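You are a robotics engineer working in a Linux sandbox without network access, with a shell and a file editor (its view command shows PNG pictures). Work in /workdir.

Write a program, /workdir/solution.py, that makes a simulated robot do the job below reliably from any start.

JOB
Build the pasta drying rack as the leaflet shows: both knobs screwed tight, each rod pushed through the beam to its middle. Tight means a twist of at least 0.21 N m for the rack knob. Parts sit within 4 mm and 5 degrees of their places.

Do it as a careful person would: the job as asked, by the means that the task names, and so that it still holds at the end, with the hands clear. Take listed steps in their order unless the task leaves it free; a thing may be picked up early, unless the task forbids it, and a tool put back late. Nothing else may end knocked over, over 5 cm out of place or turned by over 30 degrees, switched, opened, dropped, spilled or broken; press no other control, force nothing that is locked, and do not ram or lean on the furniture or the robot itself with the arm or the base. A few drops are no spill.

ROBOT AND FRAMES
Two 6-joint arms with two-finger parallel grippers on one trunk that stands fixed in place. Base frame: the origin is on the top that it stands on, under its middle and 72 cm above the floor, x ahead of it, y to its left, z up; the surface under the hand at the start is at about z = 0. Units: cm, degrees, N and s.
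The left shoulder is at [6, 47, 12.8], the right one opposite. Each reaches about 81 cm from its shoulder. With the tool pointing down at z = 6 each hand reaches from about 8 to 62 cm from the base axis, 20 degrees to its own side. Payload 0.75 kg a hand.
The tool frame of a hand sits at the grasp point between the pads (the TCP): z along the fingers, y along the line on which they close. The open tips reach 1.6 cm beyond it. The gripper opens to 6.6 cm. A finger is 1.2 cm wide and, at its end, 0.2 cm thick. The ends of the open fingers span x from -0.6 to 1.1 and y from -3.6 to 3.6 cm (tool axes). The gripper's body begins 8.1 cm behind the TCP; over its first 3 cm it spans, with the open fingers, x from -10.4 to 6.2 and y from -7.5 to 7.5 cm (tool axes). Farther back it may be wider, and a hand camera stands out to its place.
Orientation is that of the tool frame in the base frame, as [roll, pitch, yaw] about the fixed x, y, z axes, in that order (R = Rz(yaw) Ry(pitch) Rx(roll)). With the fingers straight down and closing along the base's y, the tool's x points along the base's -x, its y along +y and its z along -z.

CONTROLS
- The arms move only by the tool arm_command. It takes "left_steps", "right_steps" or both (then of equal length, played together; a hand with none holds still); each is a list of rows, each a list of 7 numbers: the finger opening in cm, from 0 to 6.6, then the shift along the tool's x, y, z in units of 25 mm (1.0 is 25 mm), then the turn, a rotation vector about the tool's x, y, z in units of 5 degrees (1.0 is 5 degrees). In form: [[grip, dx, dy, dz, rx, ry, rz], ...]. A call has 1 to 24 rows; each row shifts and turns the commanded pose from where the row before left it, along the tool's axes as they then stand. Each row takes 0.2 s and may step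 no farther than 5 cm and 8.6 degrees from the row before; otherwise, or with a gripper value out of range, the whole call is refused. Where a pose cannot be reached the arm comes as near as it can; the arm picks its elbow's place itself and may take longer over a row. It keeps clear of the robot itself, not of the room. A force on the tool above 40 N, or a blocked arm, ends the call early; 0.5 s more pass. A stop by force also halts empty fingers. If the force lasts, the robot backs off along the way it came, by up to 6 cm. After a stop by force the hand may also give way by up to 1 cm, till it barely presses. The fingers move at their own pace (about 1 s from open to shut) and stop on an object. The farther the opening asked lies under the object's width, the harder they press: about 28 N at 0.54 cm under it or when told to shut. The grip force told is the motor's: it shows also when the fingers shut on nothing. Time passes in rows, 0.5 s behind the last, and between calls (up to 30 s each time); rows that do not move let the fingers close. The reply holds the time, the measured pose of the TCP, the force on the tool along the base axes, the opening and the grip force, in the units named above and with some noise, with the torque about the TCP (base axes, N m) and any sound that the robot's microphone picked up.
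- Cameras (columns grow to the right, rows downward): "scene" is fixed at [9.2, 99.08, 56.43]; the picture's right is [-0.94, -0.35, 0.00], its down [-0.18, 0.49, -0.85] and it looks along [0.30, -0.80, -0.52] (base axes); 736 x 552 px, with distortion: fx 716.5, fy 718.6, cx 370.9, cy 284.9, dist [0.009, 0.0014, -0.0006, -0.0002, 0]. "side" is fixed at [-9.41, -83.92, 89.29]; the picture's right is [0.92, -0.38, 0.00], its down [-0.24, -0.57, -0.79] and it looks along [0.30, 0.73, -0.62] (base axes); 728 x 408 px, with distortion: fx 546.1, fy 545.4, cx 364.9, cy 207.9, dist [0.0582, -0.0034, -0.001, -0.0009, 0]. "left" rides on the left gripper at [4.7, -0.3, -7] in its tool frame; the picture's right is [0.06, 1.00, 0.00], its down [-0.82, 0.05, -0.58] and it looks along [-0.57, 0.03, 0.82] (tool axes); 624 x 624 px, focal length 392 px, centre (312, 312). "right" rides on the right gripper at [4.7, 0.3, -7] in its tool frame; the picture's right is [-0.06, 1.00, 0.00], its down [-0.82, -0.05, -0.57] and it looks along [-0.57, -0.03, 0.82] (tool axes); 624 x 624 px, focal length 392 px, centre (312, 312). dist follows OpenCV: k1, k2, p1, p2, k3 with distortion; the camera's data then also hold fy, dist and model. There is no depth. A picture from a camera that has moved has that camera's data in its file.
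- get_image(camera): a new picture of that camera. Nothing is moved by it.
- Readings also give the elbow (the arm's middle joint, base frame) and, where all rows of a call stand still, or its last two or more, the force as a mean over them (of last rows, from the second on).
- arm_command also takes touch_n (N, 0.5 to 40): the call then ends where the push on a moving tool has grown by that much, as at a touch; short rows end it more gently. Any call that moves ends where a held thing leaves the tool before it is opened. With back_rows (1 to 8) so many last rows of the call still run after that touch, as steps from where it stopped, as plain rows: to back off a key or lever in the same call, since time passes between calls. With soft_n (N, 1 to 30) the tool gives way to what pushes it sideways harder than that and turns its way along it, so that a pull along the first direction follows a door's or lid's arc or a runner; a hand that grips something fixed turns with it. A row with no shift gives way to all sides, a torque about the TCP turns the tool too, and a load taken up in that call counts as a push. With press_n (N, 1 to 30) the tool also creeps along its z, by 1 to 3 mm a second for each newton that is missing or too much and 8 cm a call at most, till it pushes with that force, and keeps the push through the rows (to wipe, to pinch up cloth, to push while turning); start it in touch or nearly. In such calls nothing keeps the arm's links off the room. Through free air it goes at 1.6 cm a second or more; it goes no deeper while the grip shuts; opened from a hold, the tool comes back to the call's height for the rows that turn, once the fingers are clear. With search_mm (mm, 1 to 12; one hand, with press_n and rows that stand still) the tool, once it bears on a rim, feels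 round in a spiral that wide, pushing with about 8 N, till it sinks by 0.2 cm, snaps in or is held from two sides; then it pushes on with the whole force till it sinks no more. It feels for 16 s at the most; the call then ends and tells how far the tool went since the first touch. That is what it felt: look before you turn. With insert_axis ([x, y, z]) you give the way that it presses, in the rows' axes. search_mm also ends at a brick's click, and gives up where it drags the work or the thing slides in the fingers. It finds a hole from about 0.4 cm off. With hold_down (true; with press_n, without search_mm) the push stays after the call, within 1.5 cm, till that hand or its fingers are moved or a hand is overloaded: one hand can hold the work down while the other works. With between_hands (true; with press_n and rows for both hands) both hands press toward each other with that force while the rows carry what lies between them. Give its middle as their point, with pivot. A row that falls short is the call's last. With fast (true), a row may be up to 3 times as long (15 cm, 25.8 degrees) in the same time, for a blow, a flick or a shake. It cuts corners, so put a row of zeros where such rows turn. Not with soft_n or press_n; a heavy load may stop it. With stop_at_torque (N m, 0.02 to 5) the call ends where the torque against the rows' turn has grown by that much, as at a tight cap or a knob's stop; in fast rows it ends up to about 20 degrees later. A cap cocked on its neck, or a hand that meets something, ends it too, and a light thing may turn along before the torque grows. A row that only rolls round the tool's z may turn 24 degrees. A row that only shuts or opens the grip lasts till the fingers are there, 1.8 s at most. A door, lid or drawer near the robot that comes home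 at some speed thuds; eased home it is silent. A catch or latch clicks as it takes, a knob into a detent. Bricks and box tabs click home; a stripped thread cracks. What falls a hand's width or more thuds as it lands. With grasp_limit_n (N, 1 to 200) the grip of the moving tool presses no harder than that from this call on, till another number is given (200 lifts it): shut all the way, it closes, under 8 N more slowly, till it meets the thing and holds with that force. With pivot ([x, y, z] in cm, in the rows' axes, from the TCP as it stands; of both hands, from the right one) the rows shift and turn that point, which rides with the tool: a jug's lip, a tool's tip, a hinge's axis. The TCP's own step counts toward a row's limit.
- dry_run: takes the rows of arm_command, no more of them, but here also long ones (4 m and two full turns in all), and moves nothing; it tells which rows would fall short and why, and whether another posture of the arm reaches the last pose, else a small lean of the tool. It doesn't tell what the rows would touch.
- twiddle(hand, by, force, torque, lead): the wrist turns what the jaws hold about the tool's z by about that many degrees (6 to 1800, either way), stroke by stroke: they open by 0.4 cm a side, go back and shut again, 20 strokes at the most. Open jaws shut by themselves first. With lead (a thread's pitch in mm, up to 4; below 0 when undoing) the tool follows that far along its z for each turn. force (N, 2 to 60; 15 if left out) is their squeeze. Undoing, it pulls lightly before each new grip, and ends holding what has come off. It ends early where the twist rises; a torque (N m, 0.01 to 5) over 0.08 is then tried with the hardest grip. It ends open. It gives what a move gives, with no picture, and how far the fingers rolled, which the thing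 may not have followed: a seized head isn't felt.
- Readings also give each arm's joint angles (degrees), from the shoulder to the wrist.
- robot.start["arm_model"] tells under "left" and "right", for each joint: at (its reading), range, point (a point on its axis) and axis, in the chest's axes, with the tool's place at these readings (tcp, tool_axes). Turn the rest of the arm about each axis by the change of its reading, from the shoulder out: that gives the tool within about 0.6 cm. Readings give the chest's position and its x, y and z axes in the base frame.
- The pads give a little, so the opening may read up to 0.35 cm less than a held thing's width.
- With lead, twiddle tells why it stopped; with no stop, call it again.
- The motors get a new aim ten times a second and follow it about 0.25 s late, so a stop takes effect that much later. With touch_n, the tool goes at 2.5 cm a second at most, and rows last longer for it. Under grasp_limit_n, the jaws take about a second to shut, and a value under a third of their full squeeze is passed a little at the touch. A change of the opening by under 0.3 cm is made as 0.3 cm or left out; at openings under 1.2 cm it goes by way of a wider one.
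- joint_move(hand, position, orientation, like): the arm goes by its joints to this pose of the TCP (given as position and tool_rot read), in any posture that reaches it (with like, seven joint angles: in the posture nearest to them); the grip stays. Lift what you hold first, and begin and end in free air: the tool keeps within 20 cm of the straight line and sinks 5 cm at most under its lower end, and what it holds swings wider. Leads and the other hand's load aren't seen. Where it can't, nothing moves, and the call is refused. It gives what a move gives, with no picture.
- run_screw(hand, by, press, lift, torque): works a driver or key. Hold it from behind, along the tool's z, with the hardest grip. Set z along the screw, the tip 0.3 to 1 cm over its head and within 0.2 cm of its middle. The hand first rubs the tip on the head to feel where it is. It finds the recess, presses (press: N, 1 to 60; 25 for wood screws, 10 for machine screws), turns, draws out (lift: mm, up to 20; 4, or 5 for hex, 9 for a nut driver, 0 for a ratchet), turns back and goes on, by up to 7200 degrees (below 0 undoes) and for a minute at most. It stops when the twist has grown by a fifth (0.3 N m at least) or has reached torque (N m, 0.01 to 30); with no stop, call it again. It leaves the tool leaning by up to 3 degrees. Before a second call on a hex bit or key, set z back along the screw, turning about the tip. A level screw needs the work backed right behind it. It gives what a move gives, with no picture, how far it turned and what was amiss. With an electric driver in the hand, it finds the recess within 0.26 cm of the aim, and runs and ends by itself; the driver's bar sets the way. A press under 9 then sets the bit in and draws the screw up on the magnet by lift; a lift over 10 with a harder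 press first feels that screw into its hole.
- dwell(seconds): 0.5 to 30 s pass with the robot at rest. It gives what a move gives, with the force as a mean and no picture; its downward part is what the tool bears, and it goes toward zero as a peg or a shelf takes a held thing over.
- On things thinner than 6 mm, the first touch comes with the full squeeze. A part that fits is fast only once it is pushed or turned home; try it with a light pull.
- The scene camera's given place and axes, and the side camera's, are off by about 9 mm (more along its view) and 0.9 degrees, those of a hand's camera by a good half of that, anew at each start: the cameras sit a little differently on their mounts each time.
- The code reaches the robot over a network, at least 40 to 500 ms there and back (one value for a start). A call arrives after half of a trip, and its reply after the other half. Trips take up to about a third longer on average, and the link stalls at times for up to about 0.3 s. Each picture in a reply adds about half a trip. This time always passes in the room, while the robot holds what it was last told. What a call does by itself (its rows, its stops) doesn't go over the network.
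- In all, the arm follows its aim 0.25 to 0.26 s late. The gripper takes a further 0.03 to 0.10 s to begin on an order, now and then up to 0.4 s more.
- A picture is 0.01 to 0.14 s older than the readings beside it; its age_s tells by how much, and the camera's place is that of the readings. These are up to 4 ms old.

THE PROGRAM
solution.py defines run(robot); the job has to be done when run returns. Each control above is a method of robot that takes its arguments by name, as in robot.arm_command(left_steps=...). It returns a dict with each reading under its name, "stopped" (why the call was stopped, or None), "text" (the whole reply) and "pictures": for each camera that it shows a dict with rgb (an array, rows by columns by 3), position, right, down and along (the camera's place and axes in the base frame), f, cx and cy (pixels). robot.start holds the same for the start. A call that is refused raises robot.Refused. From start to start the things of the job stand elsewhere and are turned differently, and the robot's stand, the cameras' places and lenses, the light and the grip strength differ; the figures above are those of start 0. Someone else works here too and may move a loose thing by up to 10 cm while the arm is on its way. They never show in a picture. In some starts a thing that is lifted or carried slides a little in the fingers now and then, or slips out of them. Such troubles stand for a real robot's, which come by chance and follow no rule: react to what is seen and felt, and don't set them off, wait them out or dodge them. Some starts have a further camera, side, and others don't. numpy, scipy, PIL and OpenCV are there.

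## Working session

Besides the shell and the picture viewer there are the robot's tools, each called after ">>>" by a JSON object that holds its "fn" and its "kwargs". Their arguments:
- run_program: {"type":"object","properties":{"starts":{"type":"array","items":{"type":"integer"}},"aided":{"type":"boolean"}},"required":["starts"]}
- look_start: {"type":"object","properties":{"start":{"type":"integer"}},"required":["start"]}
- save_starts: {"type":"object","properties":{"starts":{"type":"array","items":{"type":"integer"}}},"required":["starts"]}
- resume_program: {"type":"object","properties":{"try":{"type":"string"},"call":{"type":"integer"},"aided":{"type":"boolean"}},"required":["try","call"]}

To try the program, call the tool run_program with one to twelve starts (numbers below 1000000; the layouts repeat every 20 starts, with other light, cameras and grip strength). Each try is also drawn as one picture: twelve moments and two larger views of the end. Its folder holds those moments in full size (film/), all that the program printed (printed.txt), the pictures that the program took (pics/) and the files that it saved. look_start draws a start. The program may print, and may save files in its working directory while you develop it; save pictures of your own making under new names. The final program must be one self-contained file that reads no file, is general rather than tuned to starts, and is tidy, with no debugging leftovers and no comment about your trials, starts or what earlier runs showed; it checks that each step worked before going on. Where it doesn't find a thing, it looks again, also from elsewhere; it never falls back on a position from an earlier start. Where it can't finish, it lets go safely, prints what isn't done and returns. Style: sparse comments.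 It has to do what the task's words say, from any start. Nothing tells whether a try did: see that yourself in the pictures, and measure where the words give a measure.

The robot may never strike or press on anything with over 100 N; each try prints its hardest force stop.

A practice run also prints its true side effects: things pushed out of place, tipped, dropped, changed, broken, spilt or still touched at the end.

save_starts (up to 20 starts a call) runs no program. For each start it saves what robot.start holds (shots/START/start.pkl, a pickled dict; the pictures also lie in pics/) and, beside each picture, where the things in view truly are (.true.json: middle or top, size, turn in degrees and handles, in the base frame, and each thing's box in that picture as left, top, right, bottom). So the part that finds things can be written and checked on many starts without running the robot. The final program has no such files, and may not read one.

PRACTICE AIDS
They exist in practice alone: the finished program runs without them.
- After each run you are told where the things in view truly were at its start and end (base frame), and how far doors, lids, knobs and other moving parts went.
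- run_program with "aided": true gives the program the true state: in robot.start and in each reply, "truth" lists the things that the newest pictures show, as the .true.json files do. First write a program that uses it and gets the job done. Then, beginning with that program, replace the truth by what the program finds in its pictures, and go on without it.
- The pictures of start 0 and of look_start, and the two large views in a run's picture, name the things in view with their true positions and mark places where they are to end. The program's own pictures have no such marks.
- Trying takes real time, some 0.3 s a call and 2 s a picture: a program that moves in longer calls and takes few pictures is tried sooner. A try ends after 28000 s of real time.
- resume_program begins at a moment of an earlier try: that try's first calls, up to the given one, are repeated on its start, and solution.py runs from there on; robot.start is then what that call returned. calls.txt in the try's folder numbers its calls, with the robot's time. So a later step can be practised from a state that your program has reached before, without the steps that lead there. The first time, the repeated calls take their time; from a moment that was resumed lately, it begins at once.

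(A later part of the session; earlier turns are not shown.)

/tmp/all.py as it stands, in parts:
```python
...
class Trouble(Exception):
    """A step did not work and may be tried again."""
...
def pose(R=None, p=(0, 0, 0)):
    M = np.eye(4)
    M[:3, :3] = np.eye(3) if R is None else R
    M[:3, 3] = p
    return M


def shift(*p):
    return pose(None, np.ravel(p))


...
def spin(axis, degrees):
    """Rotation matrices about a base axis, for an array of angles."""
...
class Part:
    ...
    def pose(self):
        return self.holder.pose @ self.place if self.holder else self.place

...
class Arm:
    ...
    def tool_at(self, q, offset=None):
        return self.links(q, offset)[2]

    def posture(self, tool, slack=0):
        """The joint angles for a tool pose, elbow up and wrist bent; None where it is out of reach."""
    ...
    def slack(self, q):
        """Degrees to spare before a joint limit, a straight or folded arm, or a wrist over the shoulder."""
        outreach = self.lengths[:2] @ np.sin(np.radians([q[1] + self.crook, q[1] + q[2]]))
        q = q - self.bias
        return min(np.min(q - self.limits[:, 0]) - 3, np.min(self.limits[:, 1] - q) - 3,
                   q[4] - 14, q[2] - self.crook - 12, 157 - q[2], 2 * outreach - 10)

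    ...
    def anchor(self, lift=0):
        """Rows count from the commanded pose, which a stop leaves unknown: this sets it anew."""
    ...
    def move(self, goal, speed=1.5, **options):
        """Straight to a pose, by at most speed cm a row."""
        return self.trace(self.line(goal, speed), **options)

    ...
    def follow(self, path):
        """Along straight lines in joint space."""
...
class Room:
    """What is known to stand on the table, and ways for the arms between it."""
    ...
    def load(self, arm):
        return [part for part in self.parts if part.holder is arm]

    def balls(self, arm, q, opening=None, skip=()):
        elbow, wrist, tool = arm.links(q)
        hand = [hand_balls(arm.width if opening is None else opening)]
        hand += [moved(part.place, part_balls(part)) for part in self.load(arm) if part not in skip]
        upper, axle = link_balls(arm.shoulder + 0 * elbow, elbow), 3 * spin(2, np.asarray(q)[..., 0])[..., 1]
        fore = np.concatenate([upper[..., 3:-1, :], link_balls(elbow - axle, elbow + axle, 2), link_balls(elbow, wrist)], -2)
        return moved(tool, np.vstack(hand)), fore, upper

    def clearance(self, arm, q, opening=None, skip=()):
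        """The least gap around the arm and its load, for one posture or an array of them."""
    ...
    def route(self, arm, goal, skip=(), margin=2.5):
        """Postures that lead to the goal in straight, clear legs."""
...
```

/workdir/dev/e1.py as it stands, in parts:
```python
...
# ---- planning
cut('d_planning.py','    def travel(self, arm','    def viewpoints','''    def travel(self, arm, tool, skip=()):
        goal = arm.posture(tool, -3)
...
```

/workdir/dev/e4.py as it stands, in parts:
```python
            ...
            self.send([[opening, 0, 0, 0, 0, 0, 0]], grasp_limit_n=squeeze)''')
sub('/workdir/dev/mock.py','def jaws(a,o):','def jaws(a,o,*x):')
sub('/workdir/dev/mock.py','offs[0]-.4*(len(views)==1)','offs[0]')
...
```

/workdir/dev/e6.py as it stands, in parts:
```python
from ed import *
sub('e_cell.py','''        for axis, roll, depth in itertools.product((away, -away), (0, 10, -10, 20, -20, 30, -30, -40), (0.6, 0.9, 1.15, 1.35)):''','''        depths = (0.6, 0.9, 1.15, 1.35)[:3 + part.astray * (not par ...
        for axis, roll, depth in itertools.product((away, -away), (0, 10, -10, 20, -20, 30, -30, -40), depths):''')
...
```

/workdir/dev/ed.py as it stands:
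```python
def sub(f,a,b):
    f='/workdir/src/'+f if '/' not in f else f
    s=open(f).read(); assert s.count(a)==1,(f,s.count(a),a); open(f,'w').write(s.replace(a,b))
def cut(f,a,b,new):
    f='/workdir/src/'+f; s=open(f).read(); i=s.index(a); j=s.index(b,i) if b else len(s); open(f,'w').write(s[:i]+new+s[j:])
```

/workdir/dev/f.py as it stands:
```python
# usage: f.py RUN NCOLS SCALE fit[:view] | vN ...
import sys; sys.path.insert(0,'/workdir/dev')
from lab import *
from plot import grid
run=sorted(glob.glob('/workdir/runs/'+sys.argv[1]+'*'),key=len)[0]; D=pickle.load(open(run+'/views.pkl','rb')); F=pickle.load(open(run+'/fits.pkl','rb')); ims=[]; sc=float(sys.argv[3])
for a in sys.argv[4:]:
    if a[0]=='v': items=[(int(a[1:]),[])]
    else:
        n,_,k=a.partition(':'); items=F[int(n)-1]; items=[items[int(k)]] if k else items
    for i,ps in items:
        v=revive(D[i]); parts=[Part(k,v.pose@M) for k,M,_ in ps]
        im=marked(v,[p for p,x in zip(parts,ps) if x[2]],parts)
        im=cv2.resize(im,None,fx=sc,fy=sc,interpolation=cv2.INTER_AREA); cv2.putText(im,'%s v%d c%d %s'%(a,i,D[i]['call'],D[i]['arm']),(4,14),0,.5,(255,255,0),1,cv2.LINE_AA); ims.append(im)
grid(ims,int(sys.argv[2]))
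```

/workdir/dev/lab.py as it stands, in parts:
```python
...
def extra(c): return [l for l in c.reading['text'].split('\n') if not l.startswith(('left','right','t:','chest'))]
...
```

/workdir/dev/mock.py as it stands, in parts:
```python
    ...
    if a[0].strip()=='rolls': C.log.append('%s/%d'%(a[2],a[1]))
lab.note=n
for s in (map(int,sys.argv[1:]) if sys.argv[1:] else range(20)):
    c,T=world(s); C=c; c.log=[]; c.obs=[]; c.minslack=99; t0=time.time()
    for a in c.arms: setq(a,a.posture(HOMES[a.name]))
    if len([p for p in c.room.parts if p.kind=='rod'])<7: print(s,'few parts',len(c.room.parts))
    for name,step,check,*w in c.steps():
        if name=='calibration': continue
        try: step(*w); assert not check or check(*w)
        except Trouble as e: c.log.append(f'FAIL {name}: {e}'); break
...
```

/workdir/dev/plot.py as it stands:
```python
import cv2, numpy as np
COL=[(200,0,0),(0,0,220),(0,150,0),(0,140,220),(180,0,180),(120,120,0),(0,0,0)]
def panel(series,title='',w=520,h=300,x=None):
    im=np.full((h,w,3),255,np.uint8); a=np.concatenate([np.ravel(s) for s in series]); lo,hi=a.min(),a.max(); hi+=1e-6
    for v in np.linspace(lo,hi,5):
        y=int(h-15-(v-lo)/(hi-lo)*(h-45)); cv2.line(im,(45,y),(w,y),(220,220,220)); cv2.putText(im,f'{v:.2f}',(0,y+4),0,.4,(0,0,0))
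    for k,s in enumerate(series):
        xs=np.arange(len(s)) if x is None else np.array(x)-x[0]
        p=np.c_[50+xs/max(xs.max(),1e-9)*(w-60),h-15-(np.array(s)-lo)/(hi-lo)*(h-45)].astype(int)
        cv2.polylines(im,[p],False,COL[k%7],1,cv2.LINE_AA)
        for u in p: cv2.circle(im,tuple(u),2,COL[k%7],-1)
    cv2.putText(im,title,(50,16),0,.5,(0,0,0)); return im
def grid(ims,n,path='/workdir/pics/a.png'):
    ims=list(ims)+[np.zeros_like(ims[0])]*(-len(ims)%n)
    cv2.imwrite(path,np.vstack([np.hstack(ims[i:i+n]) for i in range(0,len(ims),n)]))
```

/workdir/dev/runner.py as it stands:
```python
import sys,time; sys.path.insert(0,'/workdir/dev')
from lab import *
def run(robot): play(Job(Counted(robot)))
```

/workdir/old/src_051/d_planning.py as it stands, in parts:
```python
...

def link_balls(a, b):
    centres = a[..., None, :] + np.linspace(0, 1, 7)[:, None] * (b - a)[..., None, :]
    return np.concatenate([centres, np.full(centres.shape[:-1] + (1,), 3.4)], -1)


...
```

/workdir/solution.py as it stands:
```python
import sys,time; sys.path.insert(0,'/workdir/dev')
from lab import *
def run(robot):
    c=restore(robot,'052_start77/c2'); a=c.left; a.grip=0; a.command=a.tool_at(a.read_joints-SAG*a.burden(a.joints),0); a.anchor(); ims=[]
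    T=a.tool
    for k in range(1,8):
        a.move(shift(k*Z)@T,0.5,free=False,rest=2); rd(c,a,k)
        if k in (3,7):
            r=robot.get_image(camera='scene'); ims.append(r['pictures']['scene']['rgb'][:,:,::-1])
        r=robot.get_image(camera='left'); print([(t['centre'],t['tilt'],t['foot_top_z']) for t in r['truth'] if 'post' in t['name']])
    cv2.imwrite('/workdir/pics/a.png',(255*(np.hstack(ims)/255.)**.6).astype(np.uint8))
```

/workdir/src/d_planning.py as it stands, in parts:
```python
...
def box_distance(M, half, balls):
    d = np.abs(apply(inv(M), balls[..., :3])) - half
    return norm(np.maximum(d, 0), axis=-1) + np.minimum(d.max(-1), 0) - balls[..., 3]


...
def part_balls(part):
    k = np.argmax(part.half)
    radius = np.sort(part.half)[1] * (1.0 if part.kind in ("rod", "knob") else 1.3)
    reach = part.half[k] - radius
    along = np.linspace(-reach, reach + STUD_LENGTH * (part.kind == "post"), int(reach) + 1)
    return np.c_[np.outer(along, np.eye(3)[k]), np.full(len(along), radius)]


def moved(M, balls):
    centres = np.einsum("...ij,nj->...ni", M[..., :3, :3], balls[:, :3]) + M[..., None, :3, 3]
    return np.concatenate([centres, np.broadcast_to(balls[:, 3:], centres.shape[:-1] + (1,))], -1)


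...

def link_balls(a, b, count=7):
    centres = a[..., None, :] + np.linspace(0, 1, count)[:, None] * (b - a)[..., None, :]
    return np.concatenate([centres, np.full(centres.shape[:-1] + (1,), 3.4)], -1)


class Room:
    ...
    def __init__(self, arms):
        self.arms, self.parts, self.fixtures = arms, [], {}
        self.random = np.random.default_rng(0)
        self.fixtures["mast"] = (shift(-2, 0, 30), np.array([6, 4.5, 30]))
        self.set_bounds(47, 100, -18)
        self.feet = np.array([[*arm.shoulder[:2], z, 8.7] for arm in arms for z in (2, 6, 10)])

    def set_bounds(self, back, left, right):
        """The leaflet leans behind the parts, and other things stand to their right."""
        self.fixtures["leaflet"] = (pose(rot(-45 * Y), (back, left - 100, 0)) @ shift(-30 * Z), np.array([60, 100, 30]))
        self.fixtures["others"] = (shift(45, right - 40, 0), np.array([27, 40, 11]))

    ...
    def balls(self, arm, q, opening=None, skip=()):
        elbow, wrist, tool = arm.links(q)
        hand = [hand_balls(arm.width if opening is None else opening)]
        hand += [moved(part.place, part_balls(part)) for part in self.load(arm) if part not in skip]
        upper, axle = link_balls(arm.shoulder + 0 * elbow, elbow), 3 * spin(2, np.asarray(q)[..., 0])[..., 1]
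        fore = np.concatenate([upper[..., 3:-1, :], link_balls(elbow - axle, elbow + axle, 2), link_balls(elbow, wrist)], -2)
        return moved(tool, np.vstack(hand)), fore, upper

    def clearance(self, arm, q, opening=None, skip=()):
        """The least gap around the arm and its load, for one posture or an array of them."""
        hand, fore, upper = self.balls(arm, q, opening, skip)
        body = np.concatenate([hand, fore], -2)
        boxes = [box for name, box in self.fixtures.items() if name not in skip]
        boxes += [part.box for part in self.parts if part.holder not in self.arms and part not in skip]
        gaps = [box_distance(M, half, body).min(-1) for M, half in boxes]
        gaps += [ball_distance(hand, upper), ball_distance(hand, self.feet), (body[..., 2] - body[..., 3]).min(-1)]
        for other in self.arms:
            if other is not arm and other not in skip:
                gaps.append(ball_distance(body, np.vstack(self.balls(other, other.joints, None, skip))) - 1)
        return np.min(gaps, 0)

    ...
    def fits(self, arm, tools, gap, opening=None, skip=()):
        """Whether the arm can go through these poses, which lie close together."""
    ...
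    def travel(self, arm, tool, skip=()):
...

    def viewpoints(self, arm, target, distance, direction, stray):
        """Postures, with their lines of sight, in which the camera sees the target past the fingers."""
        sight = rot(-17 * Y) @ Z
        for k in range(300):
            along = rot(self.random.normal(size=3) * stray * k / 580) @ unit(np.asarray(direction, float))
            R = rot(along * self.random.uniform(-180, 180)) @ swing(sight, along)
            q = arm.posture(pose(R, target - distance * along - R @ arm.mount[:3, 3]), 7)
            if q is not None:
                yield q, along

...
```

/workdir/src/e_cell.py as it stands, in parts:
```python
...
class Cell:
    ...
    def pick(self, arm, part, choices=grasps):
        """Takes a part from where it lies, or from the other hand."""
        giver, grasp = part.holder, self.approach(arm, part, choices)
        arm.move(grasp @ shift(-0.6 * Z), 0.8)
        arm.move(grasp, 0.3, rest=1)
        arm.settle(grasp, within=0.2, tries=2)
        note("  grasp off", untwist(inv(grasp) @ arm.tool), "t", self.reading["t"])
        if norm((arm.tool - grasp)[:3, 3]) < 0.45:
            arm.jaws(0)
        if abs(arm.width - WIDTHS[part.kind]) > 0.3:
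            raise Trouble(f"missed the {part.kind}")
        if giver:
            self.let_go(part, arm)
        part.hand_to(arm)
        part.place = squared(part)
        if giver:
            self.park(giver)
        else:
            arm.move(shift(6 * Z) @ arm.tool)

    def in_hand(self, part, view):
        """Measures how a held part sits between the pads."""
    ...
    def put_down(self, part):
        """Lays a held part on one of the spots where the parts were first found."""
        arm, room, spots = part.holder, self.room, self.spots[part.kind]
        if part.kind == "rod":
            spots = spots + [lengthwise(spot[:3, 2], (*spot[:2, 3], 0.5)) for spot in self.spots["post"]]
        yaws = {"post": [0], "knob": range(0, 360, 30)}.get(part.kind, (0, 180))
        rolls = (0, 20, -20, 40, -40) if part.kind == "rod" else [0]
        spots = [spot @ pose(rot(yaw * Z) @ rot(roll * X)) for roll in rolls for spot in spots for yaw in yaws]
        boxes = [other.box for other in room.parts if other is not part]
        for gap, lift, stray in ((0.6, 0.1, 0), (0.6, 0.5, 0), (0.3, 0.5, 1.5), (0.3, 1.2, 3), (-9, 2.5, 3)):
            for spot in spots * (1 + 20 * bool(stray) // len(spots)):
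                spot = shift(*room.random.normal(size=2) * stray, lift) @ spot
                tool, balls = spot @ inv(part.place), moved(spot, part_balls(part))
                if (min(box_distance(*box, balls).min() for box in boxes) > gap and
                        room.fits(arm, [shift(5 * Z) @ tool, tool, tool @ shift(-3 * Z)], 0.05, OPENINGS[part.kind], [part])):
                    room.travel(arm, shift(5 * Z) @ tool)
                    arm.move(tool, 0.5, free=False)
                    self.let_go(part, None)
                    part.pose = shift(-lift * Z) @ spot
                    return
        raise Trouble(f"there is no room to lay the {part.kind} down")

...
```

>>> {"fn": "resume_program", "kwargs": {"try": "runs/052_start77", "call": 136, "aided": true}}

```text
start 77: the program crashed; ended at 320 s after 2 calls; force stops 0; side effects: dr post1 is still touched; picture: runs/053_start77/film.png
truly, at the start (base frame, cm): drying rack base middle [33.9, 15.9, 1.3], turned -88.0 degrees; drilled beam middle [46.5, 15.9, 1.4], turned -96.0 degrees; rack post middle [33.6, 48.2, 1.1], turned -99.0 degrees; rack post middle [27.1, 39.1, 1.1], turned -89.0 degrees; drying rod middle [38.5, -6.4, 1.7], turned -99.0 degrees; drying rod middle [37.2, -10.2, 1.7], turned -99.0 degrees; drying rod middle [37.1, -14.2, 1.7], turned -99.0 degrees; drying rod middle [36.9, -18.3, 1.7], turned -99.0 degrees; drying rod middle [35.6, -22.1, 1.7], turned -99.0 degrees; drying rod middle [35.2, -26.1, 1.7], turned -99.0 degrees; drying rod middle [34.1, -30.0, 1.7], turned -99.0 degrees; rack knob middle [8.8, 24.2, 1.2], turned -92.0 degrees; rack knob middle [23.7, 0.4, 1.2], turned 132.0 degrees; rod rest middle [36.4, -18.3, 1.0], turned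 -99.0 degrees; drying rack leaflet middle [65.3, 24.5, 11.8], turned -92.0 degrees; press barrel middle [32.0, -39.5, 4.8], turned -90.0 degrees
truly, at the end (base frame, cm): drying rack base middle [33.9, 15.9, 1.3], turned -88.0 degrees; drilled beam middle [46.5, 15.9, 1.4], turned -96.0 degrees; rack post middle [34.5, 1.9, 13.5], turned -178.0 degrees; rack post middle [27.0, 39.1, 2.1], turned -89.0 degrees; drying rod middle [38.5, -6.4, 1.7], turned -99.0 degrees; drying rod middle [37.2, -10.2, 1.7], turned -99.0 degrees; drying rod middle [37.1, -14.2, 1.7], turned -99.0 degrees; drying rod middle [36.9, -18.3, 1.7], turned -99.0 degrees; drying rod middle [35.6, -22.1, 1.7], turned -99.0 degrees; drying rod middle [35.2, -26.1, 1.7], turned -99.0 degrees; drying rod middle [34.1, -30.0, 1.7], turned -99.0 degrees; rack knob middle [8.8, 24.2, 1.2], turned -92.0 degrees; rack knob middle [23.7, 0.4, 1.2], turned 132.0 degrees; press barrel middle [32.0, -39.5, 4.8], turned -90.0 degrees; rod rest middle [36.4, -18.3, 1.0], turned -99.0 degrees; bronze pasta die middle [23.5, -39.0, 0.8], turned 0.0 degrees
f0   anchor left True [-0.03 -0.06  0.28  0.17 -0.59 -0.08]
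Traceback (most recent call last):
  File "solution.py", line 7, in run
    a.move(shift(k*Z)@T,0.5,free=False,rest=2); rd(c,a,k)
                                                ~~^^^^^^^
  File "/workdir/dev/lab.py", line 45, in rd
    def rd(c,a,tag=''): print(tag,'tcp',a.tool[:3,3],'F',a.force,'tq',c.reading[a.name+'_wrist_torque'],'w',a.width,a.squeeze,extra(c))
                                                                                                                    ^^^^^^^^^
AttributeError: 'Arm' object has no attribute 'squeeze'
```

View /workdir/pics/a.png

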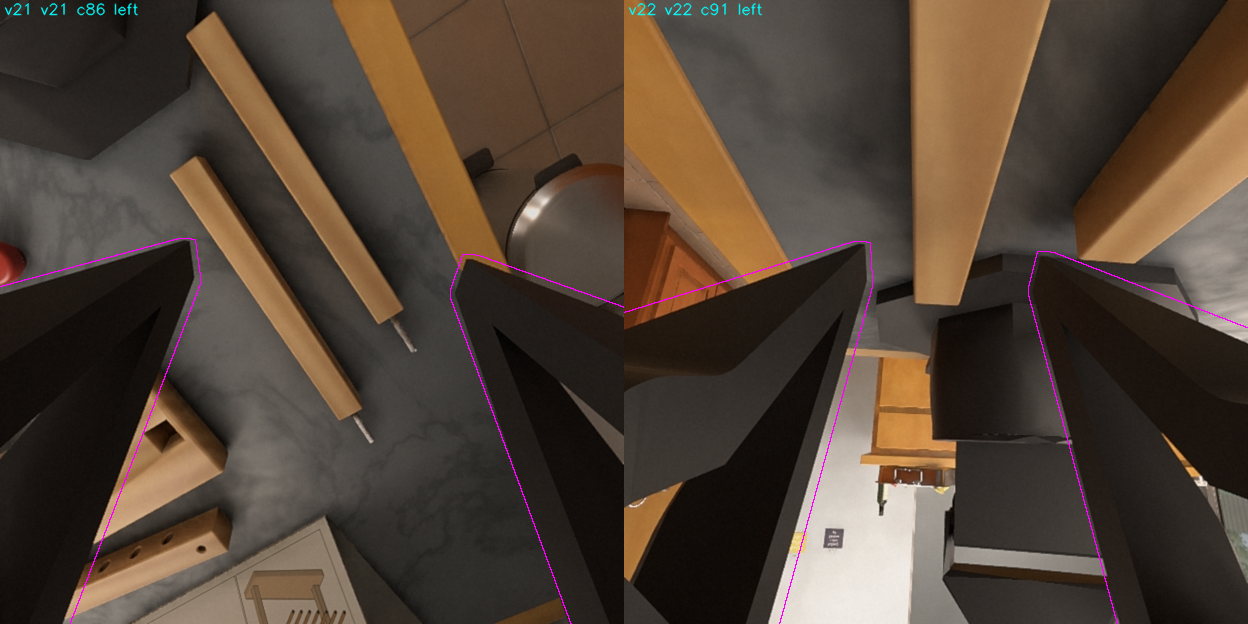

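```bash
cd /workdir; python - <<'EOF'
import sys; sys.path.insert(0,'/workdir/dev')
from ed import *
sub('/workdir/dev/lab.py',"'F',a.force,'tq',c.reading[a.name+'_wrist_torque'],'w',a.width,a.squeeze,extra(c))","'F',c.reading[a.name+'_force'],'tq',c.reading[a.name+'_wrist_torque'],'w',a.width)")
EOF
```

```text
(no output)
```

>>> {"fn": "resume_program", "kwargs": {"try": "runs/052_start77", "call": 136, "aided": true}}

```text
start 77: the program ran to its end; ended at 334 s after 17 calls; force stops 0; side effects: dr post1 is still touched; picture: runs/054_start77/film.png
truly, at the start (base frame, cm): drying rack base middle [33.9, 15.9, 1.3], turned -88.0 degrees; drilled beam middle [46.5, 15.9, 1.4], turned -96.0 degrees; rack post middle [33.6, 48.2, 1.1], turned -99.0 degrees; rack post middle [27.1, 39.1, 1.1], turned -89.0 degrees; drying rod middle [38.5, -6.4, 1.7], turned -99.0 degrees; drying rod middle [37.2, -10.2, 1.7], turned -99.0 degrees; drying rod middle [37.1, -14.2, 1.7], turned -99.0 degrees; drying rod middle [36.9, -18.3, 1.7], turned -99.0 degrees; drying rod middle [35.6, -22.1, 1.7], turned -99.0 degrees; drying rod middle [35.2, -26.1, 1.7], turned -99.0 degrees; drying rod middle [34.1, -30.0, 1.7], turned -99.0 degrees; rack knob middle [8.8, 24.2, 1.2], turned -92.0 degrees; rack knob middle [23.7, 0.4, 1.2], turned 132.0 degrees; rod rest middle [36.4, -18.3, 1.0], turned -99.0 degrees; drying rack leaflet middle [65.3, 24.5, 11.8], turned -92.0 degrees; press barrel middle [32.0, -39.5, 4.8], turned -90.0 degrees
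truly, at the end (base frame, cm): drying rack base middle [33.9, 15.9, 1.3], turned -88.0 degrees; drilled beam middle [46.5, 15.9, 1.4], turned -96.0 degrees; rack post middle [34.5, 1.9, 13.5], turned -178.0 degrees; rack post middle [26.9, 39.1, 9.9], turned -86.0 degrees; drying rod middle [38.5, -6.4, 1.7], turned -99.0 degrees; drying rod middle [37.2, -10.2, 1.7], turned -99.0 degrees; drying rod middle [37.1, -14.2, 1.7], turned -99.0 degrees; drying rod middle [36.9, -18.3, 1.7], turned -99.0 degrees; drying rod middle [35.6, -22.1, 1.7], turned -99.0 degrees; drying rod middle [35.2, -26.1, 1.7], turned -99.0 degrees; drying rod middle [34.1, -30.0, 1.7], turned -99.0 degrees; rack knob middle [8.8, 24.2, 1.2], turned -92.0 degrees; rack knob middle [23.7, 0.4, 1.2], turned 132.0 degrees; press barrel middle [32.0, -39.5, 4.8], turned -90.0 degrees; rod rest middle [36.4, -18.3, 1.0], turned -99.0 degrees; bronze pasta die middle [23.5, -39.0, 0.8], turned 0.0 degrees
f0   anchor left True [-0.03 -0.06  0.28  0.17 -0.59 -0.08]
1 tcp [21.28 38.67  3.2 ] F [-0.3, 0.5, -2.5] tq [-0.02, -0.05, 0.05] w 2.11
[([34.5, 1.9, 13.5], 0, [0.5, 26.4]), ([27.0, 39.1, 2.1], 90, [0.9, 3.2])]
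2 tcp [21.3  38.7   4.11] F [-0.3, -1.8, -3.8] tq [-0.02, -0.14, 0.03] w 2.11
[([34.5, 1.9, 13.5], 0, [0.5, 26.4]), ([27.0, 39.2, 3.6], 85, [1.3, 6.0])]
3 tcp [21.34 38.33  5.14] F [1.3, -4.4, -5.8] tq [-0.11, -0.25, 0.35] w 2.13
[([34.5, 1.9, 13.5], 0, [0.5, 26.4]), ([26.9, 39.1, 5.4], 77, [1.5, 9.3])]
4 tcp [21.39 38.37  6.21] F [2.4, -4.7, -6.5] tq [-0.09, -0.25, 0.3] w 2.13
[([34.5, 1.9, 13.5], 0, [0.5, 26.4]), ([26.9, 39.1, 6.6], 77, [2.5, 10.6])]
5 tcp [21.45 38.45  7.22] F [1.3, -4.7, -6.1] tq [-0.11, -0.27, 0.32] w 2.13
[([34.5, 1.9, 13.5], 0, [0.5, 26.4]), ([26.9, 39.2, 7.6], 76, [3.5, 11.7])]
6 tcp [21.35 38.39  8.12] F [2.3, -5.5, -6.3] tq [-0.15, -0.3, 0.37] w 2.13
[([34.5, 1.9, 13.5], 0, [0.5, 26.4]), ([26.8, 39.2, 8.8], 74, [4.1, 13.5])]
7 tcp [21.48 38.39  9.22] F [0.1, -3.2, -4.5] tq [-0.06, -0.2, 0.18] w 2.13
[([34.5, 1.9, 13.5], 0, [0.5, 26.4]), ([26.9, 39.1, 9.9], 74, [5.2, 14.6])]
```

View /workdir/pics/a.png

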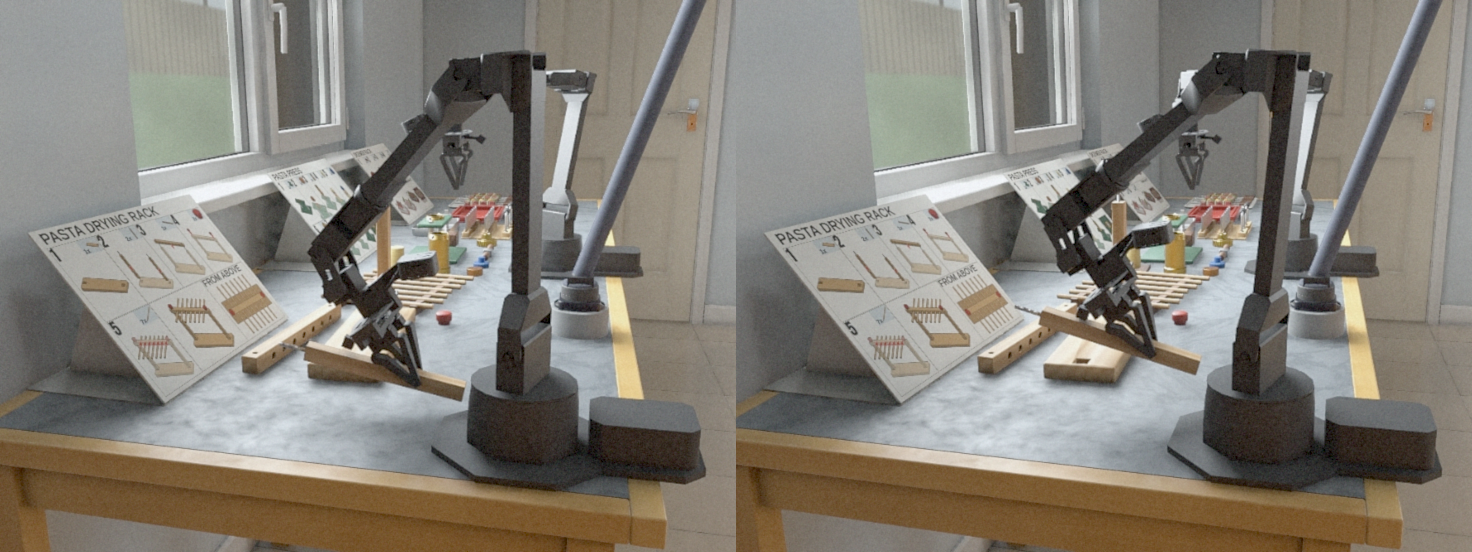

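```bash
cd /workdir; cp dev/runner.py solution.py; cat > /tmp/e.py <<'EOF'
import sys; sys.path.insert(0,'/workdir/dev')
from ed import *
f='d_planning.py'
sub(f,'''        upper, axle = link_balls(arm.shoulder + 0 * elbow, elbow), 3 * spin(2, np.asarray(q)[..., 0])[..., 1]
        fore = np.concatenate([upper[..., 3:-1, :], link_balls(elbow - axle, elbow + axle, 2), link_balls(elbow, wrist)], -2)
        return moved(tool, np.vstack(hand)), fore, upper
''','''        upper, fore = link_balls(arm.shoulder + 0 * elbow, elbow), link_balls(elbow, wrist)
        # Both links are twice as wide near the elbow.
        wide, axle = np.concatenate([upper[..., 3:-1, :], fore[..., :4, :]], -2), spin(2, np.asarray(q)[..., 0])[..., None, :, 1]
        sides = [wide + side * axle @ np.eye(3, 4) for side in (-2.7, 2.7)]
        return moved(tool, np.vstack(hand)), np.concatenate(sides + [fore[..., 4:, :]], -2), upper
''')
sub(f,'''def link_balls(a, b, count=7):
    centres = a[..., None, :] + np.linspace(0, 1, count)[:, None] * (b - a)[..., None, :]''','''def link_balls(a, b):
    centres = a[..., None, :] + np.linspace(0, 1, 7)[:, None] * (b - a)[..., None, :]''')
sub(f,'''        self.set_bounds(47, 100, -18)
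''','''        self.pedestals = [(shift(*arm.shoulder[:2], 0), np.array([10.2, 10.2, 8])) for arm in arms]
        self.set_bounds(47, 100, -18)
''')
sub(f,'''        boxes = [box for name, box in self.fixtures.items() if name not in skip]
''','''        boxes = [*self.pedestals, *self.fixtures.values()]
''')
f='e_cell.py'
sub(f,'''        else:
            arm.move(shift(6 * Z) @ arm.tool)
''','''            return
        if min(box_distance(*box, moved(part.pose, part_balls(part))).min() for box in self.room.pedestals) < 1:
            arm.move(shift(1.2 * X + 0.8 * Z) @ arm.tool, 0.4)
        arm.move(shift(6 * Z) @ arm.tool)
''')
sub(f,'''boxes = [other.box for other in room.parts if other is not part]''','''boxes = room.pedestals + [other.box for other in room.parts if other is not part]''')
EOF
python /tmp/e.py; grep -n "skip" src/*.py | grep -v "skip=\[" | cut -c1-170; cat > dev/m.sh <<'EOF'
cd /workdir; python dev/mock.py 0 2 4 6 8 10 12 14 16 18 > /tmp/m0b.txt 2>&1 & python dev/mock.py 1 3 5 7 9 11 13 15 17 19 > /tmp/m1b.txt 2>&1; wait; grep -hE "FAIL|Error" /tmp/m[01]b.txt | sed 's/ .*FAIL/ FAIL/' | cut -c1-200; for f in m0b m1b; do awk '{n=gsub(/ H/,""); printf "%s:%d(%s) ",$1,n,$2} END{print ""}' /tmp/$f.txt; done
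EOF
bash dev/m.sh
```

```text
src/d_planning.py:64:    def balls(self, arm, q, opening=None, skip=()):
src/d_planning.py:67:        hand += [moved(part.place, part_balls(part)) for part in self.load(arm) if part not in skip]
src/d_planning.py:74:    def clearance(self, arm, q, opening=None, skip=()):
src/d_planning.py:76:        hand, fore, upper = self.balls(arm, q, opening, skip)
src/d_planning.py:79:        boxes += [part.box for part in self.parts if part.holder not in self.arms and part not in skip]
src/d_planning.py:83:            if other is not arm and other not in skip:
src/d_planning.py:84:                gaps.append(ball_distance(body, np.vstack(self.balls(other, other.joints, None, skip))) - 1)
src/d_planning.py:87:    def route(self, arm, goal, skip=(), margin=2.5):
src/d_planning.py:90:        ends = [(q, self.clearance(arm, q, skip=skip)) for q in (start, goal)]
src/d_planning.py:95:            return np.all(self.clearance(arm, qs, skip=skip) > np.minimum(need, margin))
src/d_planning.py:103:            if arm.slack(via) < 3 or self.clearance(arm, via, skip=skip) < margin:
src/d_planning.py:118:    def fits(self, arm, tools, gap, opening=None, skip=()):
src/d_planning.py:125:        return self.clearance(arm, np.array(path), opening, skip).min() > gap
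src/d_planning.py:127:    def travel(self, arm, tool, skip=()):
src/d_planning.py:132:            if not arm.follow(self.route(arm, goal, skip)) and norm((arm.tool - tool)[:3, 3]) < 2.5:
10 FAIL rod 2: no clear way for the left arm
11 FAIL rod 4: no clear way for the left arm
15 FAIL rod 3: no clear way for the left arm
0:1(13s) 2:4(13s) 4:4(14s) 6:1(12s) 8:0(12s) 10:0(12s) 12:1(19s) 14:2(12s) 16:4(13s) 18:0(13s) 
1:0(12s) 3:4(13s) 5:2(16s) 7:2(13s) 9:4(17s) 11:0(15s) 13:4(15s) 15:0(15s) 17:3(14s) 19:6(17s) 
```

```bash
cd /workdir; cat > /tmp/dbg.py <<'EOF'
import sys; sys.argv=['x']+sys.argv[1:]
src=open('/workdir/dev/mock.py').read().replace("for s in (map(","""route=Room.route
def rt(room,arm,goal,*a,**k):
    try: return route(room,arm,goal,*a,**k)
    except Trouble:
        import traceback; print([f.name for f in traceback.extract_stack()[-6:-1]])
        for q in (arm.joints,goal):
            hand,fore,upper=room.balls(arm,q); g={}
            for n,b in [*room.fixtures.items(),*[((p.kind,p.pose[:3,3].round().tolist().__str__()),p.box) for p in room.parts if p.holder not in room.arms]]:
                g[n,'h']=box_distance(*b,hand).min(); g[n,'f']=box_distance(*b,fore).min()
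            print(q,arm.tool_at(q)[:3,3],room.clearance(arm,q).round(2),[(k,round(v,1)) for k,v in sorted(g.items(),key=lambda e:e[1])[:3]])
        raise
Room.route=rt
for s in (map(""")
exec(src)
EOF
python /tmp/dbg.py 10 11 15 | cut -c1-260
```

```text
['<module>', '<module>', 'push_rod', 'start_rod', 'travel']
[-76.76  51.79  35.58   6.28  78.35 -64.31] [ 22.32 -13.01   8.81] 2.84 [((('rod', '[29.0, 35.0, 24.0]'), 'f'), np.float64(2.8)), ((('rail', -1), 'h'), np.float64(5.3)), ((('rail', 1), 'h'), np.float64(5.3))]
[-96.97 -36.7  120.67  11.93  97.97 -98.51] [ 8.13 30.67 24.02] 2.64 [((('rod', '[29.0, 35.0, 24.0]'), 'h'), np.float64(2.6)), ((('beam', '[30.0, 25.0, 24.0]'), 'h'), np.float64(4.0)), ((('knob', '[29.0, 39.0, 26.0]'), 'h'), np.float64(6.8))]
10 12s slack 4 [40.  2.] s[ 0.  10.5  0. ] 2.1 -90 (0, 0)/5 (0, 0)/21 (0, 0)/4 FAIL rod 2: no clear way for the left arm
['<module>', '<module>', 'push_rod', 'start_rod', 'travel']
[-76.42  55.64  33.31  -0.34  58.96 -69.56] [ 22.05 -19.83   8.46] 2.37 [((('rod', '[31.0, 29.0, 24.0]'), 'f'), np.float64(2.4)), ((('rod', '[31.0, 33.0, 24.0]'), 'f'), np.float64(3.2)), ((('rod', '[31.0, 36.0, 24.0]'), 'f'), np.float64(4.8))]
[-90.8  -25.58 113.92  11.99  92.21 -92.39] [ 9.85 24.76 23.78] 2.64 [((('rod', '[31.0, 29.0, 24.0]'), 'h'), np.float64(2.6)), ((('beam', '[31.0, 25.0, 24.0]'), 'h'), np.float64(4.0)), ((('rod', '[31.0, 33.0, 24.0]'), 'h'), np.float64(6.2))]
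11 14s slack 3 [41.  3.] s[ 0. 13.  0.] 4.3 -90 (10, 0)/4 (10, 0)/23 (0, 0)/4 (0, 0)/16 (0, 0)/4 (0, 0)/16 (0, 0)/4 FAIL rod 4: no clear way for the left arm
['<module>', '<module>', 'push_rod', 'start_rod', 'travel']
[-74.86  54.13  33.87  13.57  73.06 -96.78] [ 27.09 -13.83   8.25] 2.16 [((('rod', '[30.0, 34.0, 24.0]'), 'f'), np.float64(2.2)), ((('rod', '[30.0, 37.0, 24.0]'), 'f'), np.float64(3.6)), ((('rail', -1), 'h'), np.float64(5.3))]
[-90.83 -29.39 117.17  11.89  94.   -98.18] [ 9.81 27.16 23.49] 2.64 [((('rod', '[30.0, 34.0, 24.0]'), 'h'), np.float64(2.6)), ((('beam', '[31.0, 27.0, 24.0]'), 'h'), np.float64(4.0)), ((('rod', '[30.0, 37.0, 24.0]'), 'h'), np.float64(6.2))]
15 15s slack 4 [42.  2.] s[0. 7. 0.] 6.9 -90 (0, 0)/5 (0, 0)/21 (0, 0)/4 (0, 0)/15 (0, 0)/3 FAIL rod 3: no clear way for the left arm
```

```bash
cd /workdir; cat > /tmp/e.py <<'EOF'
import sys; sys.path.insert(0,'/workdir/dev')
from ed import *
f='d_planning.py'
cut(f,'''    def route(self''','''    def fits(self''','''    def route(self, arm, goal, margin):
        """Postures that lead to the goal in straight legs with that margin, less near its ends; None if none are found."""
        start = arm.joints
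        ends = [(q, self.clearance(arm, q)) for q in (start, goal)]

        def clear(a, b):
            qs = np.linspace(a, b, int(np.abs(b - a).max() / 2) + 2)
            need = np.min([gap - 0.3 + 0.04 * margin * np.abs(qs - q).max(1) for q, gap in ends], 0)
            return np.all(self.clearance(arm, qs) > np.minimum(need, margin))

        if clear(start, goal):
            return [goal]
        trees, found = [[[start]], [[goal]]], []
        for k in range(900):
            spread = np.array([1, 1, 1, 1.5, 1.2, 1.5]) * min(10 + k / 5, 40) * self.random.uniform(0.3, 1.2)
            via = start + self.random.random() * (goal - start) + self.random.normal(size=6) * spread
            if arm.slack(via) < 3 or self.clearance(arm, via) < margin:
                continue
            legs = [next((path + [via] for path in sorted(tree, key=lambda p: norm(p[-1] - via) + 30 * len(p))[:3]
                          if clear(path[-1], via)), None) for tree in trees]
            if all(legs):
                found.append(legs[0] + legs[1][-2::-1])
                if len(found) == 5:
                    break
            else:
                for tree, leg in zip(trees, legs):
                    tree += [leg] if leg else []
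        return min(found, key=lambda path: norm(np.diff(path, axis=0), axis=1).sum())[1:] if found else None

''')
cut(f,'''    def travel(self''','''    def viewpoints(self''','''    def travel(self, arm, tool):
        goal = arm.posture(tool, -3)
        for lift in (0, 0, 5) if goal is not None else ():
            if arm.adrift and (lift or self.clearance(arm, arm.joints) > 1):
                arm.anchor(lift)
            path = next(filter(None, (self.route(arm, goal, margin) for margin in (2.5, 2, 1.5, 1))), None)
            if path is None:
                raise Trouble(f"no clear way for the {arm.name} arm")
            if not arm.follow(path) and norm((arm.tool - tool)[:3, 3]) < 2.5:
                return
            arm.adrift = True
            if arm.blocked:
                break
        raise Trouble(f"the {arm.name} arm did not get to {tool[:3, 3].round()}")

''')
sub(f,'''if other is not arm and other not in skip:''','''if other is not arm:''')
sub('/workdir/dev/mock.py','''lab.note=n
''','''lab.note=n
route=Room.route
def rt(room,arm,goal,m):
    r=route(room,arm,goal,m)
    if r is None: C.log.append('NOWAY%g'%m)
    return r
Room.route=rt
''')
EOF
python /tmp/e.py; bash dev/m.sh; grep -ho "NOWAY[0-9.]*" /tmp/m[01]b.txt | sort | uniq -c
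```

```text
0:1(15s) 2:4(16s) 4:4(18s) 6:1(12s) 8:0(14s) 10:3(43s) 12:1(24s) 14:2(14s) 16:4(14s) 18:0(18s) 
1:0(14s) 3:4(17s) 5:2(20s) 7:2(15s) 9:4(17s) 11:3(19s) 13:4(19s) 15:3(25s) 17:3(16s) 19:6(22s) 
      2 NOWAY2
      4 NOWAY2.5
```

```bash
cd /workdir; echo 77; sed -n '/## the beam/,/checkpoint/p' runs/052_start77/printed.txt | cut -c1-170 | grep -vE "found|locate|anchor" | head -60
```

```text
77
## the beam
f213   rack 0.94 346 [ 0.11 -0.04 -0.01  0.03  0.03  0.  ]
f214   inspect post -14.0 200 0.91 0.07 [ 0.18 -0.04  0.03  0.03  0.6  -1.55]
f215   rack 0.96 374 [-0.35 -0.12 -0.12 -0.    0.05 -0.13]
f216   inspect post 14.0 215 0.93 0.07 [ 0.06 -0.06  0.09  0.11  0.44 -1.05]
f218   grasp off [-0.02 -0.03  0.13  0.05 -0.14  0.17] t 745.2
f219   watch 0.95 0.94 [ 0.07  0.01 -0.12 -0.24  0.1   0.17] [0.01 0.03 0.01 0.07 0.29 0.05]
f220   watch 0.93 0.95 [-0.   -0.01 -0.01 -0.03  0.05 -0.  ] [0.01 0.03 0.01 0.07 0.3  0.06]
f221   watch 0.93 0.91 [-0.01 -0.01  0.03  5.    0.1   0.32] [0.01 0.03 0.01 0.07 0.26 0.05]
f221   beam off [ 0.07 -0.04  2.7   5.12  0.04  0.38]
f222   watch 0.94 0.95 [ 0.   -0.1   0.    0.12  0.01  0.01] [0.01 0.03 0.01 0.06 0.29 0.05]
f223   watch 0.95 0.94 [ 0.   -0.01 -0.   -0.01 -0.02 -0.03] [0.01 0.03 0.01 0.07 0.29 0.05]
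f224   watch 0.92 0.83 [-0.01 -0.04  0.02  4.97 -0.01  0.08] [0.01 0.03 0.01 0.07 0.26 0.05]
f224   beam off [-0.03 -0.05  2.88  4.89 -0.13  0.26]
f225   watch 0.93 0.92 [ 0.    0.02  0.02 -0.04  0.01 -0.06] [0.01 0.03 0.01 0.06 0.29 0.05]
f226   watch 0.92 0.93 [-0.   -0.   -0.02  0.04  0.02  0.05] [0.01 0.03 0.01 0.07 0.3  0.06]
f227   watch 0.9 0.9 [-0.   -0.05  0.01  5.25 -0.08  0.05] [0.01 0.03 0.01 0.07 0.27 0.07]
f227   beam off [ 0.02 -0.04  2.72  5.18 -0.17  0.32]
f228   watch 0.94 0.91 [-0.01 -0.03  0.    0.04 -0.1  -0.04] [0.01 0.03 0.01 0.06 0.3  0.06]
f229   watch 0.94 0.94 [ 0.    0.02  0.01 -0.01  0.01 -0.03] [0.01 0.03 0.01 0.06 0.31 0.05]
f230   watch 0.9 0.83 [ 0.   -0.01 -0.    5.21 -0.06 -0.03] [0.01 0.03 0.01 0.05 0.28 0.06]
f230   beam off [ 0.12 -0.02  2.74  5.04 -0.    0.29]
the beam: the beam does not go over the studs
f231   base 0.88 [0.12 0.17 0.04 0.03 0.12 0.16]
f249   rack 0.97 296 [ 0.06  0.03 -0.11  0.04  0.17  0.18]
f251   inspect beam 0 35 0.11 0.13 [-0.14  0.19  1.2  -0.56 -0.07  0.58]
f252   rack 0.96 358 [ 0.12 -0.1  -0.08  0.01  0.08 -0.14]
f253   inspect post -14.0 200 0.9 0.07 [ 0.2   0.03  0.04  0.02  0.5  -1.34]
f254   rack 0.9 276 [-0.36 -0.11 -0.03 -0.01  0.01 -0.32]
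f255   inspect post 14.0 211 0.92 0.07 [ 0.05 -0.05  0.07  0.19  0.46 -0.26]
f257   grasp off [ 0.05  0.02 -0.1   0.07  0.2   0.23] t 947.3
f258   watch 0.93 0.91 [ 0.06 -0.02 -0.1  -0.38  0.34  0.06] [0.01 0.03 0.02 0.09 0.24 0.06]
f259   watch 0.94 0.94 [0.   0.05 0.01 0.06 0.06 0.01] [0.01 0.03 0.02 0.08 0.29 0.05]
f260   watch 0.92 0.89 [-0.    0.02  0.01  1.58 -0.14  0.26] [0.01 0.03 0.02 0.09 0.24 0.07]
f260   beam off [-0.19 -0.03  3.85 -0.12 -1.97  0.33]
f261   watch 0.95 0.92 [-0.01 -0.04 -0.    0.2   0.32  0.06] [0.01 0.03 0.02 0.09 0.21 0.06]
f262   watch 0.95 0.93 [-0.   -0.01  0.01 -0.03  0.01 -0.02] [0.01 0.03 0.02 0.08 0.28 0.05]
f263   watch 0.91 0.93 [ 0.01  0.01  0.01  1.38 -0.16  0.08] [0.01 0.03 0.02 0.09 0.25 0.07]
f263   beam off [-0.23 -0.04  3.86 -0.1  -1.86  0.1 ]
f264   watch 0.94 0.95 [-0.01 -0.03  0.    0.07  0.32  0.03] [0.01 0.03 0.02 0.08 0.21 0.06]
f265   watch 0.94 0.94 [-0.   -0.   -0.   -0.02 -0.03 -0.01] [0.01 0.03 0.02 0.08 0.29 0.06]
f266   watch 0.94 0.95 [-0.   -0.05  0.02  1.34 -0.02  0.03] [0.01 0.03 0.01 0.07 0.28 0.05]
f266   beam off [-0.14 -0.06  3.87  0.02 -1.53 -0.28]
f267   watch 0.95 0.94 [ 0.    0.04 -0.01 -0.16  0.15 -0.04] [0.01 0.03 0.02 0.08 0.21 0.06]
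f268   watch 0.94 0.95 [ 0.   -0.02 -0.    0.07 -0.09 -0.  ] [0.01 0.03 0.02 0.08 0.29 0.06]
f269   watch 0.92 0.93 [-0.01  0.09 -0.    1.24 -0.05  0.11] [0.01 0.03 0.02 0.1  0.29 0.07]
f269   beam off [-0.07 -0.05  3.85 -0.16 -1.62  0.26]
the beam: the beam does not go over the studs
f270   base 0.9 [ 0.21  0.17 -0.01  0.06  0.13  0.22]
f287   rack 0.97 164 [ 0.05 -0.01 -0.04  0.02  0.13  0.01]
f289   inspect beam 0 62 0.18 0.14 [ 0.09 -0.04  0.65  1.6  -0.01  0.23]
f290   rack 0.94 341 [ 0.13 -0.04 -0.04 -0.02  0.04 -0.01]
f291   inspect post -14.0 206 0.93 0.07 [ 0.18  0.    0.06 -0.02  0.64 -1.34]
f292   rack 0.97 329 [-0.33 -0.09 -0.14  0.    0.04 -0.11]
f293   inspect post 14.0 210 0.91 0.07 [ 0.07 -0.06  0.11  0.11  0.47 -1.16]
f295   grasp off [ 0.13 -0.03 -0.06  0.2   0.03 -0.43] t 1140.3
f296   watch 0.93 0.88 [ 0.06  0.02 -0.09 -0.47 -0.23 -0.08] [0.01 0.03 0.01 0.06 0.25 0.05]
f297   watch 0.94 0.86 [-0.    0.05 -0.01 -0.04  0.12  0.01] [0.01 0.03 0.01 0.07 0.25 0.05]
f298   watch 0.94 0.83 [-0.01  0.09  0.03  1.75  0.2   0.3 ] [0.01 0.03 0.01 0.06 0.25 0.06]
f298   beam off [-0.22 -0.08  3.98 -0.08 -1.78  0.33]
```

```bash
cd /workdir; sed -n '/## the beam/,/checkpoint/p' runs/052_start77/printed.txt | cut -c1-170 | grep -E "beam off|inspect|checkp" | tail -5; cat > /tmp/t.py <<'EOF'
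import sys; sys.path.insert(0,'/workdir/dev')
from lab import *
import re
for d in sorted(glob.glob('/workdir/runs/05[12]_start*')):
    D=pickle.load(open(d+'/views.pkl','rb')); F=pickle.load(open(d+'/fits.pkl','rb')); L=open(d+'/printed.txt').read().split('\n'); o=[]
    for i,l in enumerate(L):
        if 'beam off' in l:
            n=int(l.split()[0][1:]); T={}
            for v,_ in F[n-2]:
                for t in D[v]['truth']: T[t['name'],tuple(t['centre'])]=t
            P=sorted([t['centre'] for t in T.values() if t['name']=='rack post'],key=lambda p:p[1]); B=[t for t in T.values() if t['name']=='drilled beam']
            off=[float(x) for x in re.findall(r'-?\d+\.\d*',l.split('off')[1])]
            o.append('%s%s'%('ok' if off[2]<3.2 and abs(off[3])<1.5 else 'NO',(np.array(B[0]['centre'])-np.mean(P,0))[:2].round(2) if len(P)==2 else ''))
    print(d[-2:],*o)
EOF
python /tmp/t.py; python dev/f.py 052_start77 2 0.8 220 259
```

```text
f301   beam off [-0.13 -0.14  3.97 -0.01 -1.68  0.17]
f304   beam off [ 0.01 -0.03  2.75  5.01 -0.22  0.43]
f307   beam off [ 0.12 -0.    2.67  0.11  0.15  0.36]
f310   inspect beam 0 394 0.98 0.04 [ 0.13 -0.02  0.11 -0.08 -0.23  0.01]
== checkpoint c5 call 627 t 1237.3
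49 ok[0.05 0.1 ]
53 ok[-0.05  0.05]
54 ok[-0.05  0.  ]
55 ok[0.1  0.05]
56 ok[-0.05  0.  ]
57 NO[-0.1 -0.2] NO[-0.2 -0.1] NO[-0.2  0.2] NO[-0.3  0. ] ok[-0.2 -0.1]
58 ok[ 0.05 -0.  ]
59 ok[-0.05  0.1 ]
61 ok[0. 0.]
62 ok[0.1  0.05]
63 ok[0.05 0.  ]
64 ok[-0.15  0.  ]
65 ok[-0.2   0.05]
66 ok[0. 0.]
67 ok[0.  0.1]
68 ok[0.1  0.15]
69 ok[0.1 0.2]
70 ok[-0.05 -0.1 ]
71 NO[-0.05  0.  ] ok[0.  0.1]
72 ok[-0.1  0. ]
73 ok[-0.1   0.05]
74 ok[-0.2   0.15]
77 NO[-0.1  0. ] NO[-0.2 -0.1] NO[-0.4  0. ] NO[-0.2 -0.1] NO[-0.6 -0.1] NO[-0.5 -0.2] NO[-0.4 -0.1] NO[-0.5 -0.2] NO[-0.3  0. ] NO[-0.4 -0.2] NO[-0.2 -0.1] ok[-0.3 -0.1]
80 ok[-0.05 -0.05]
```

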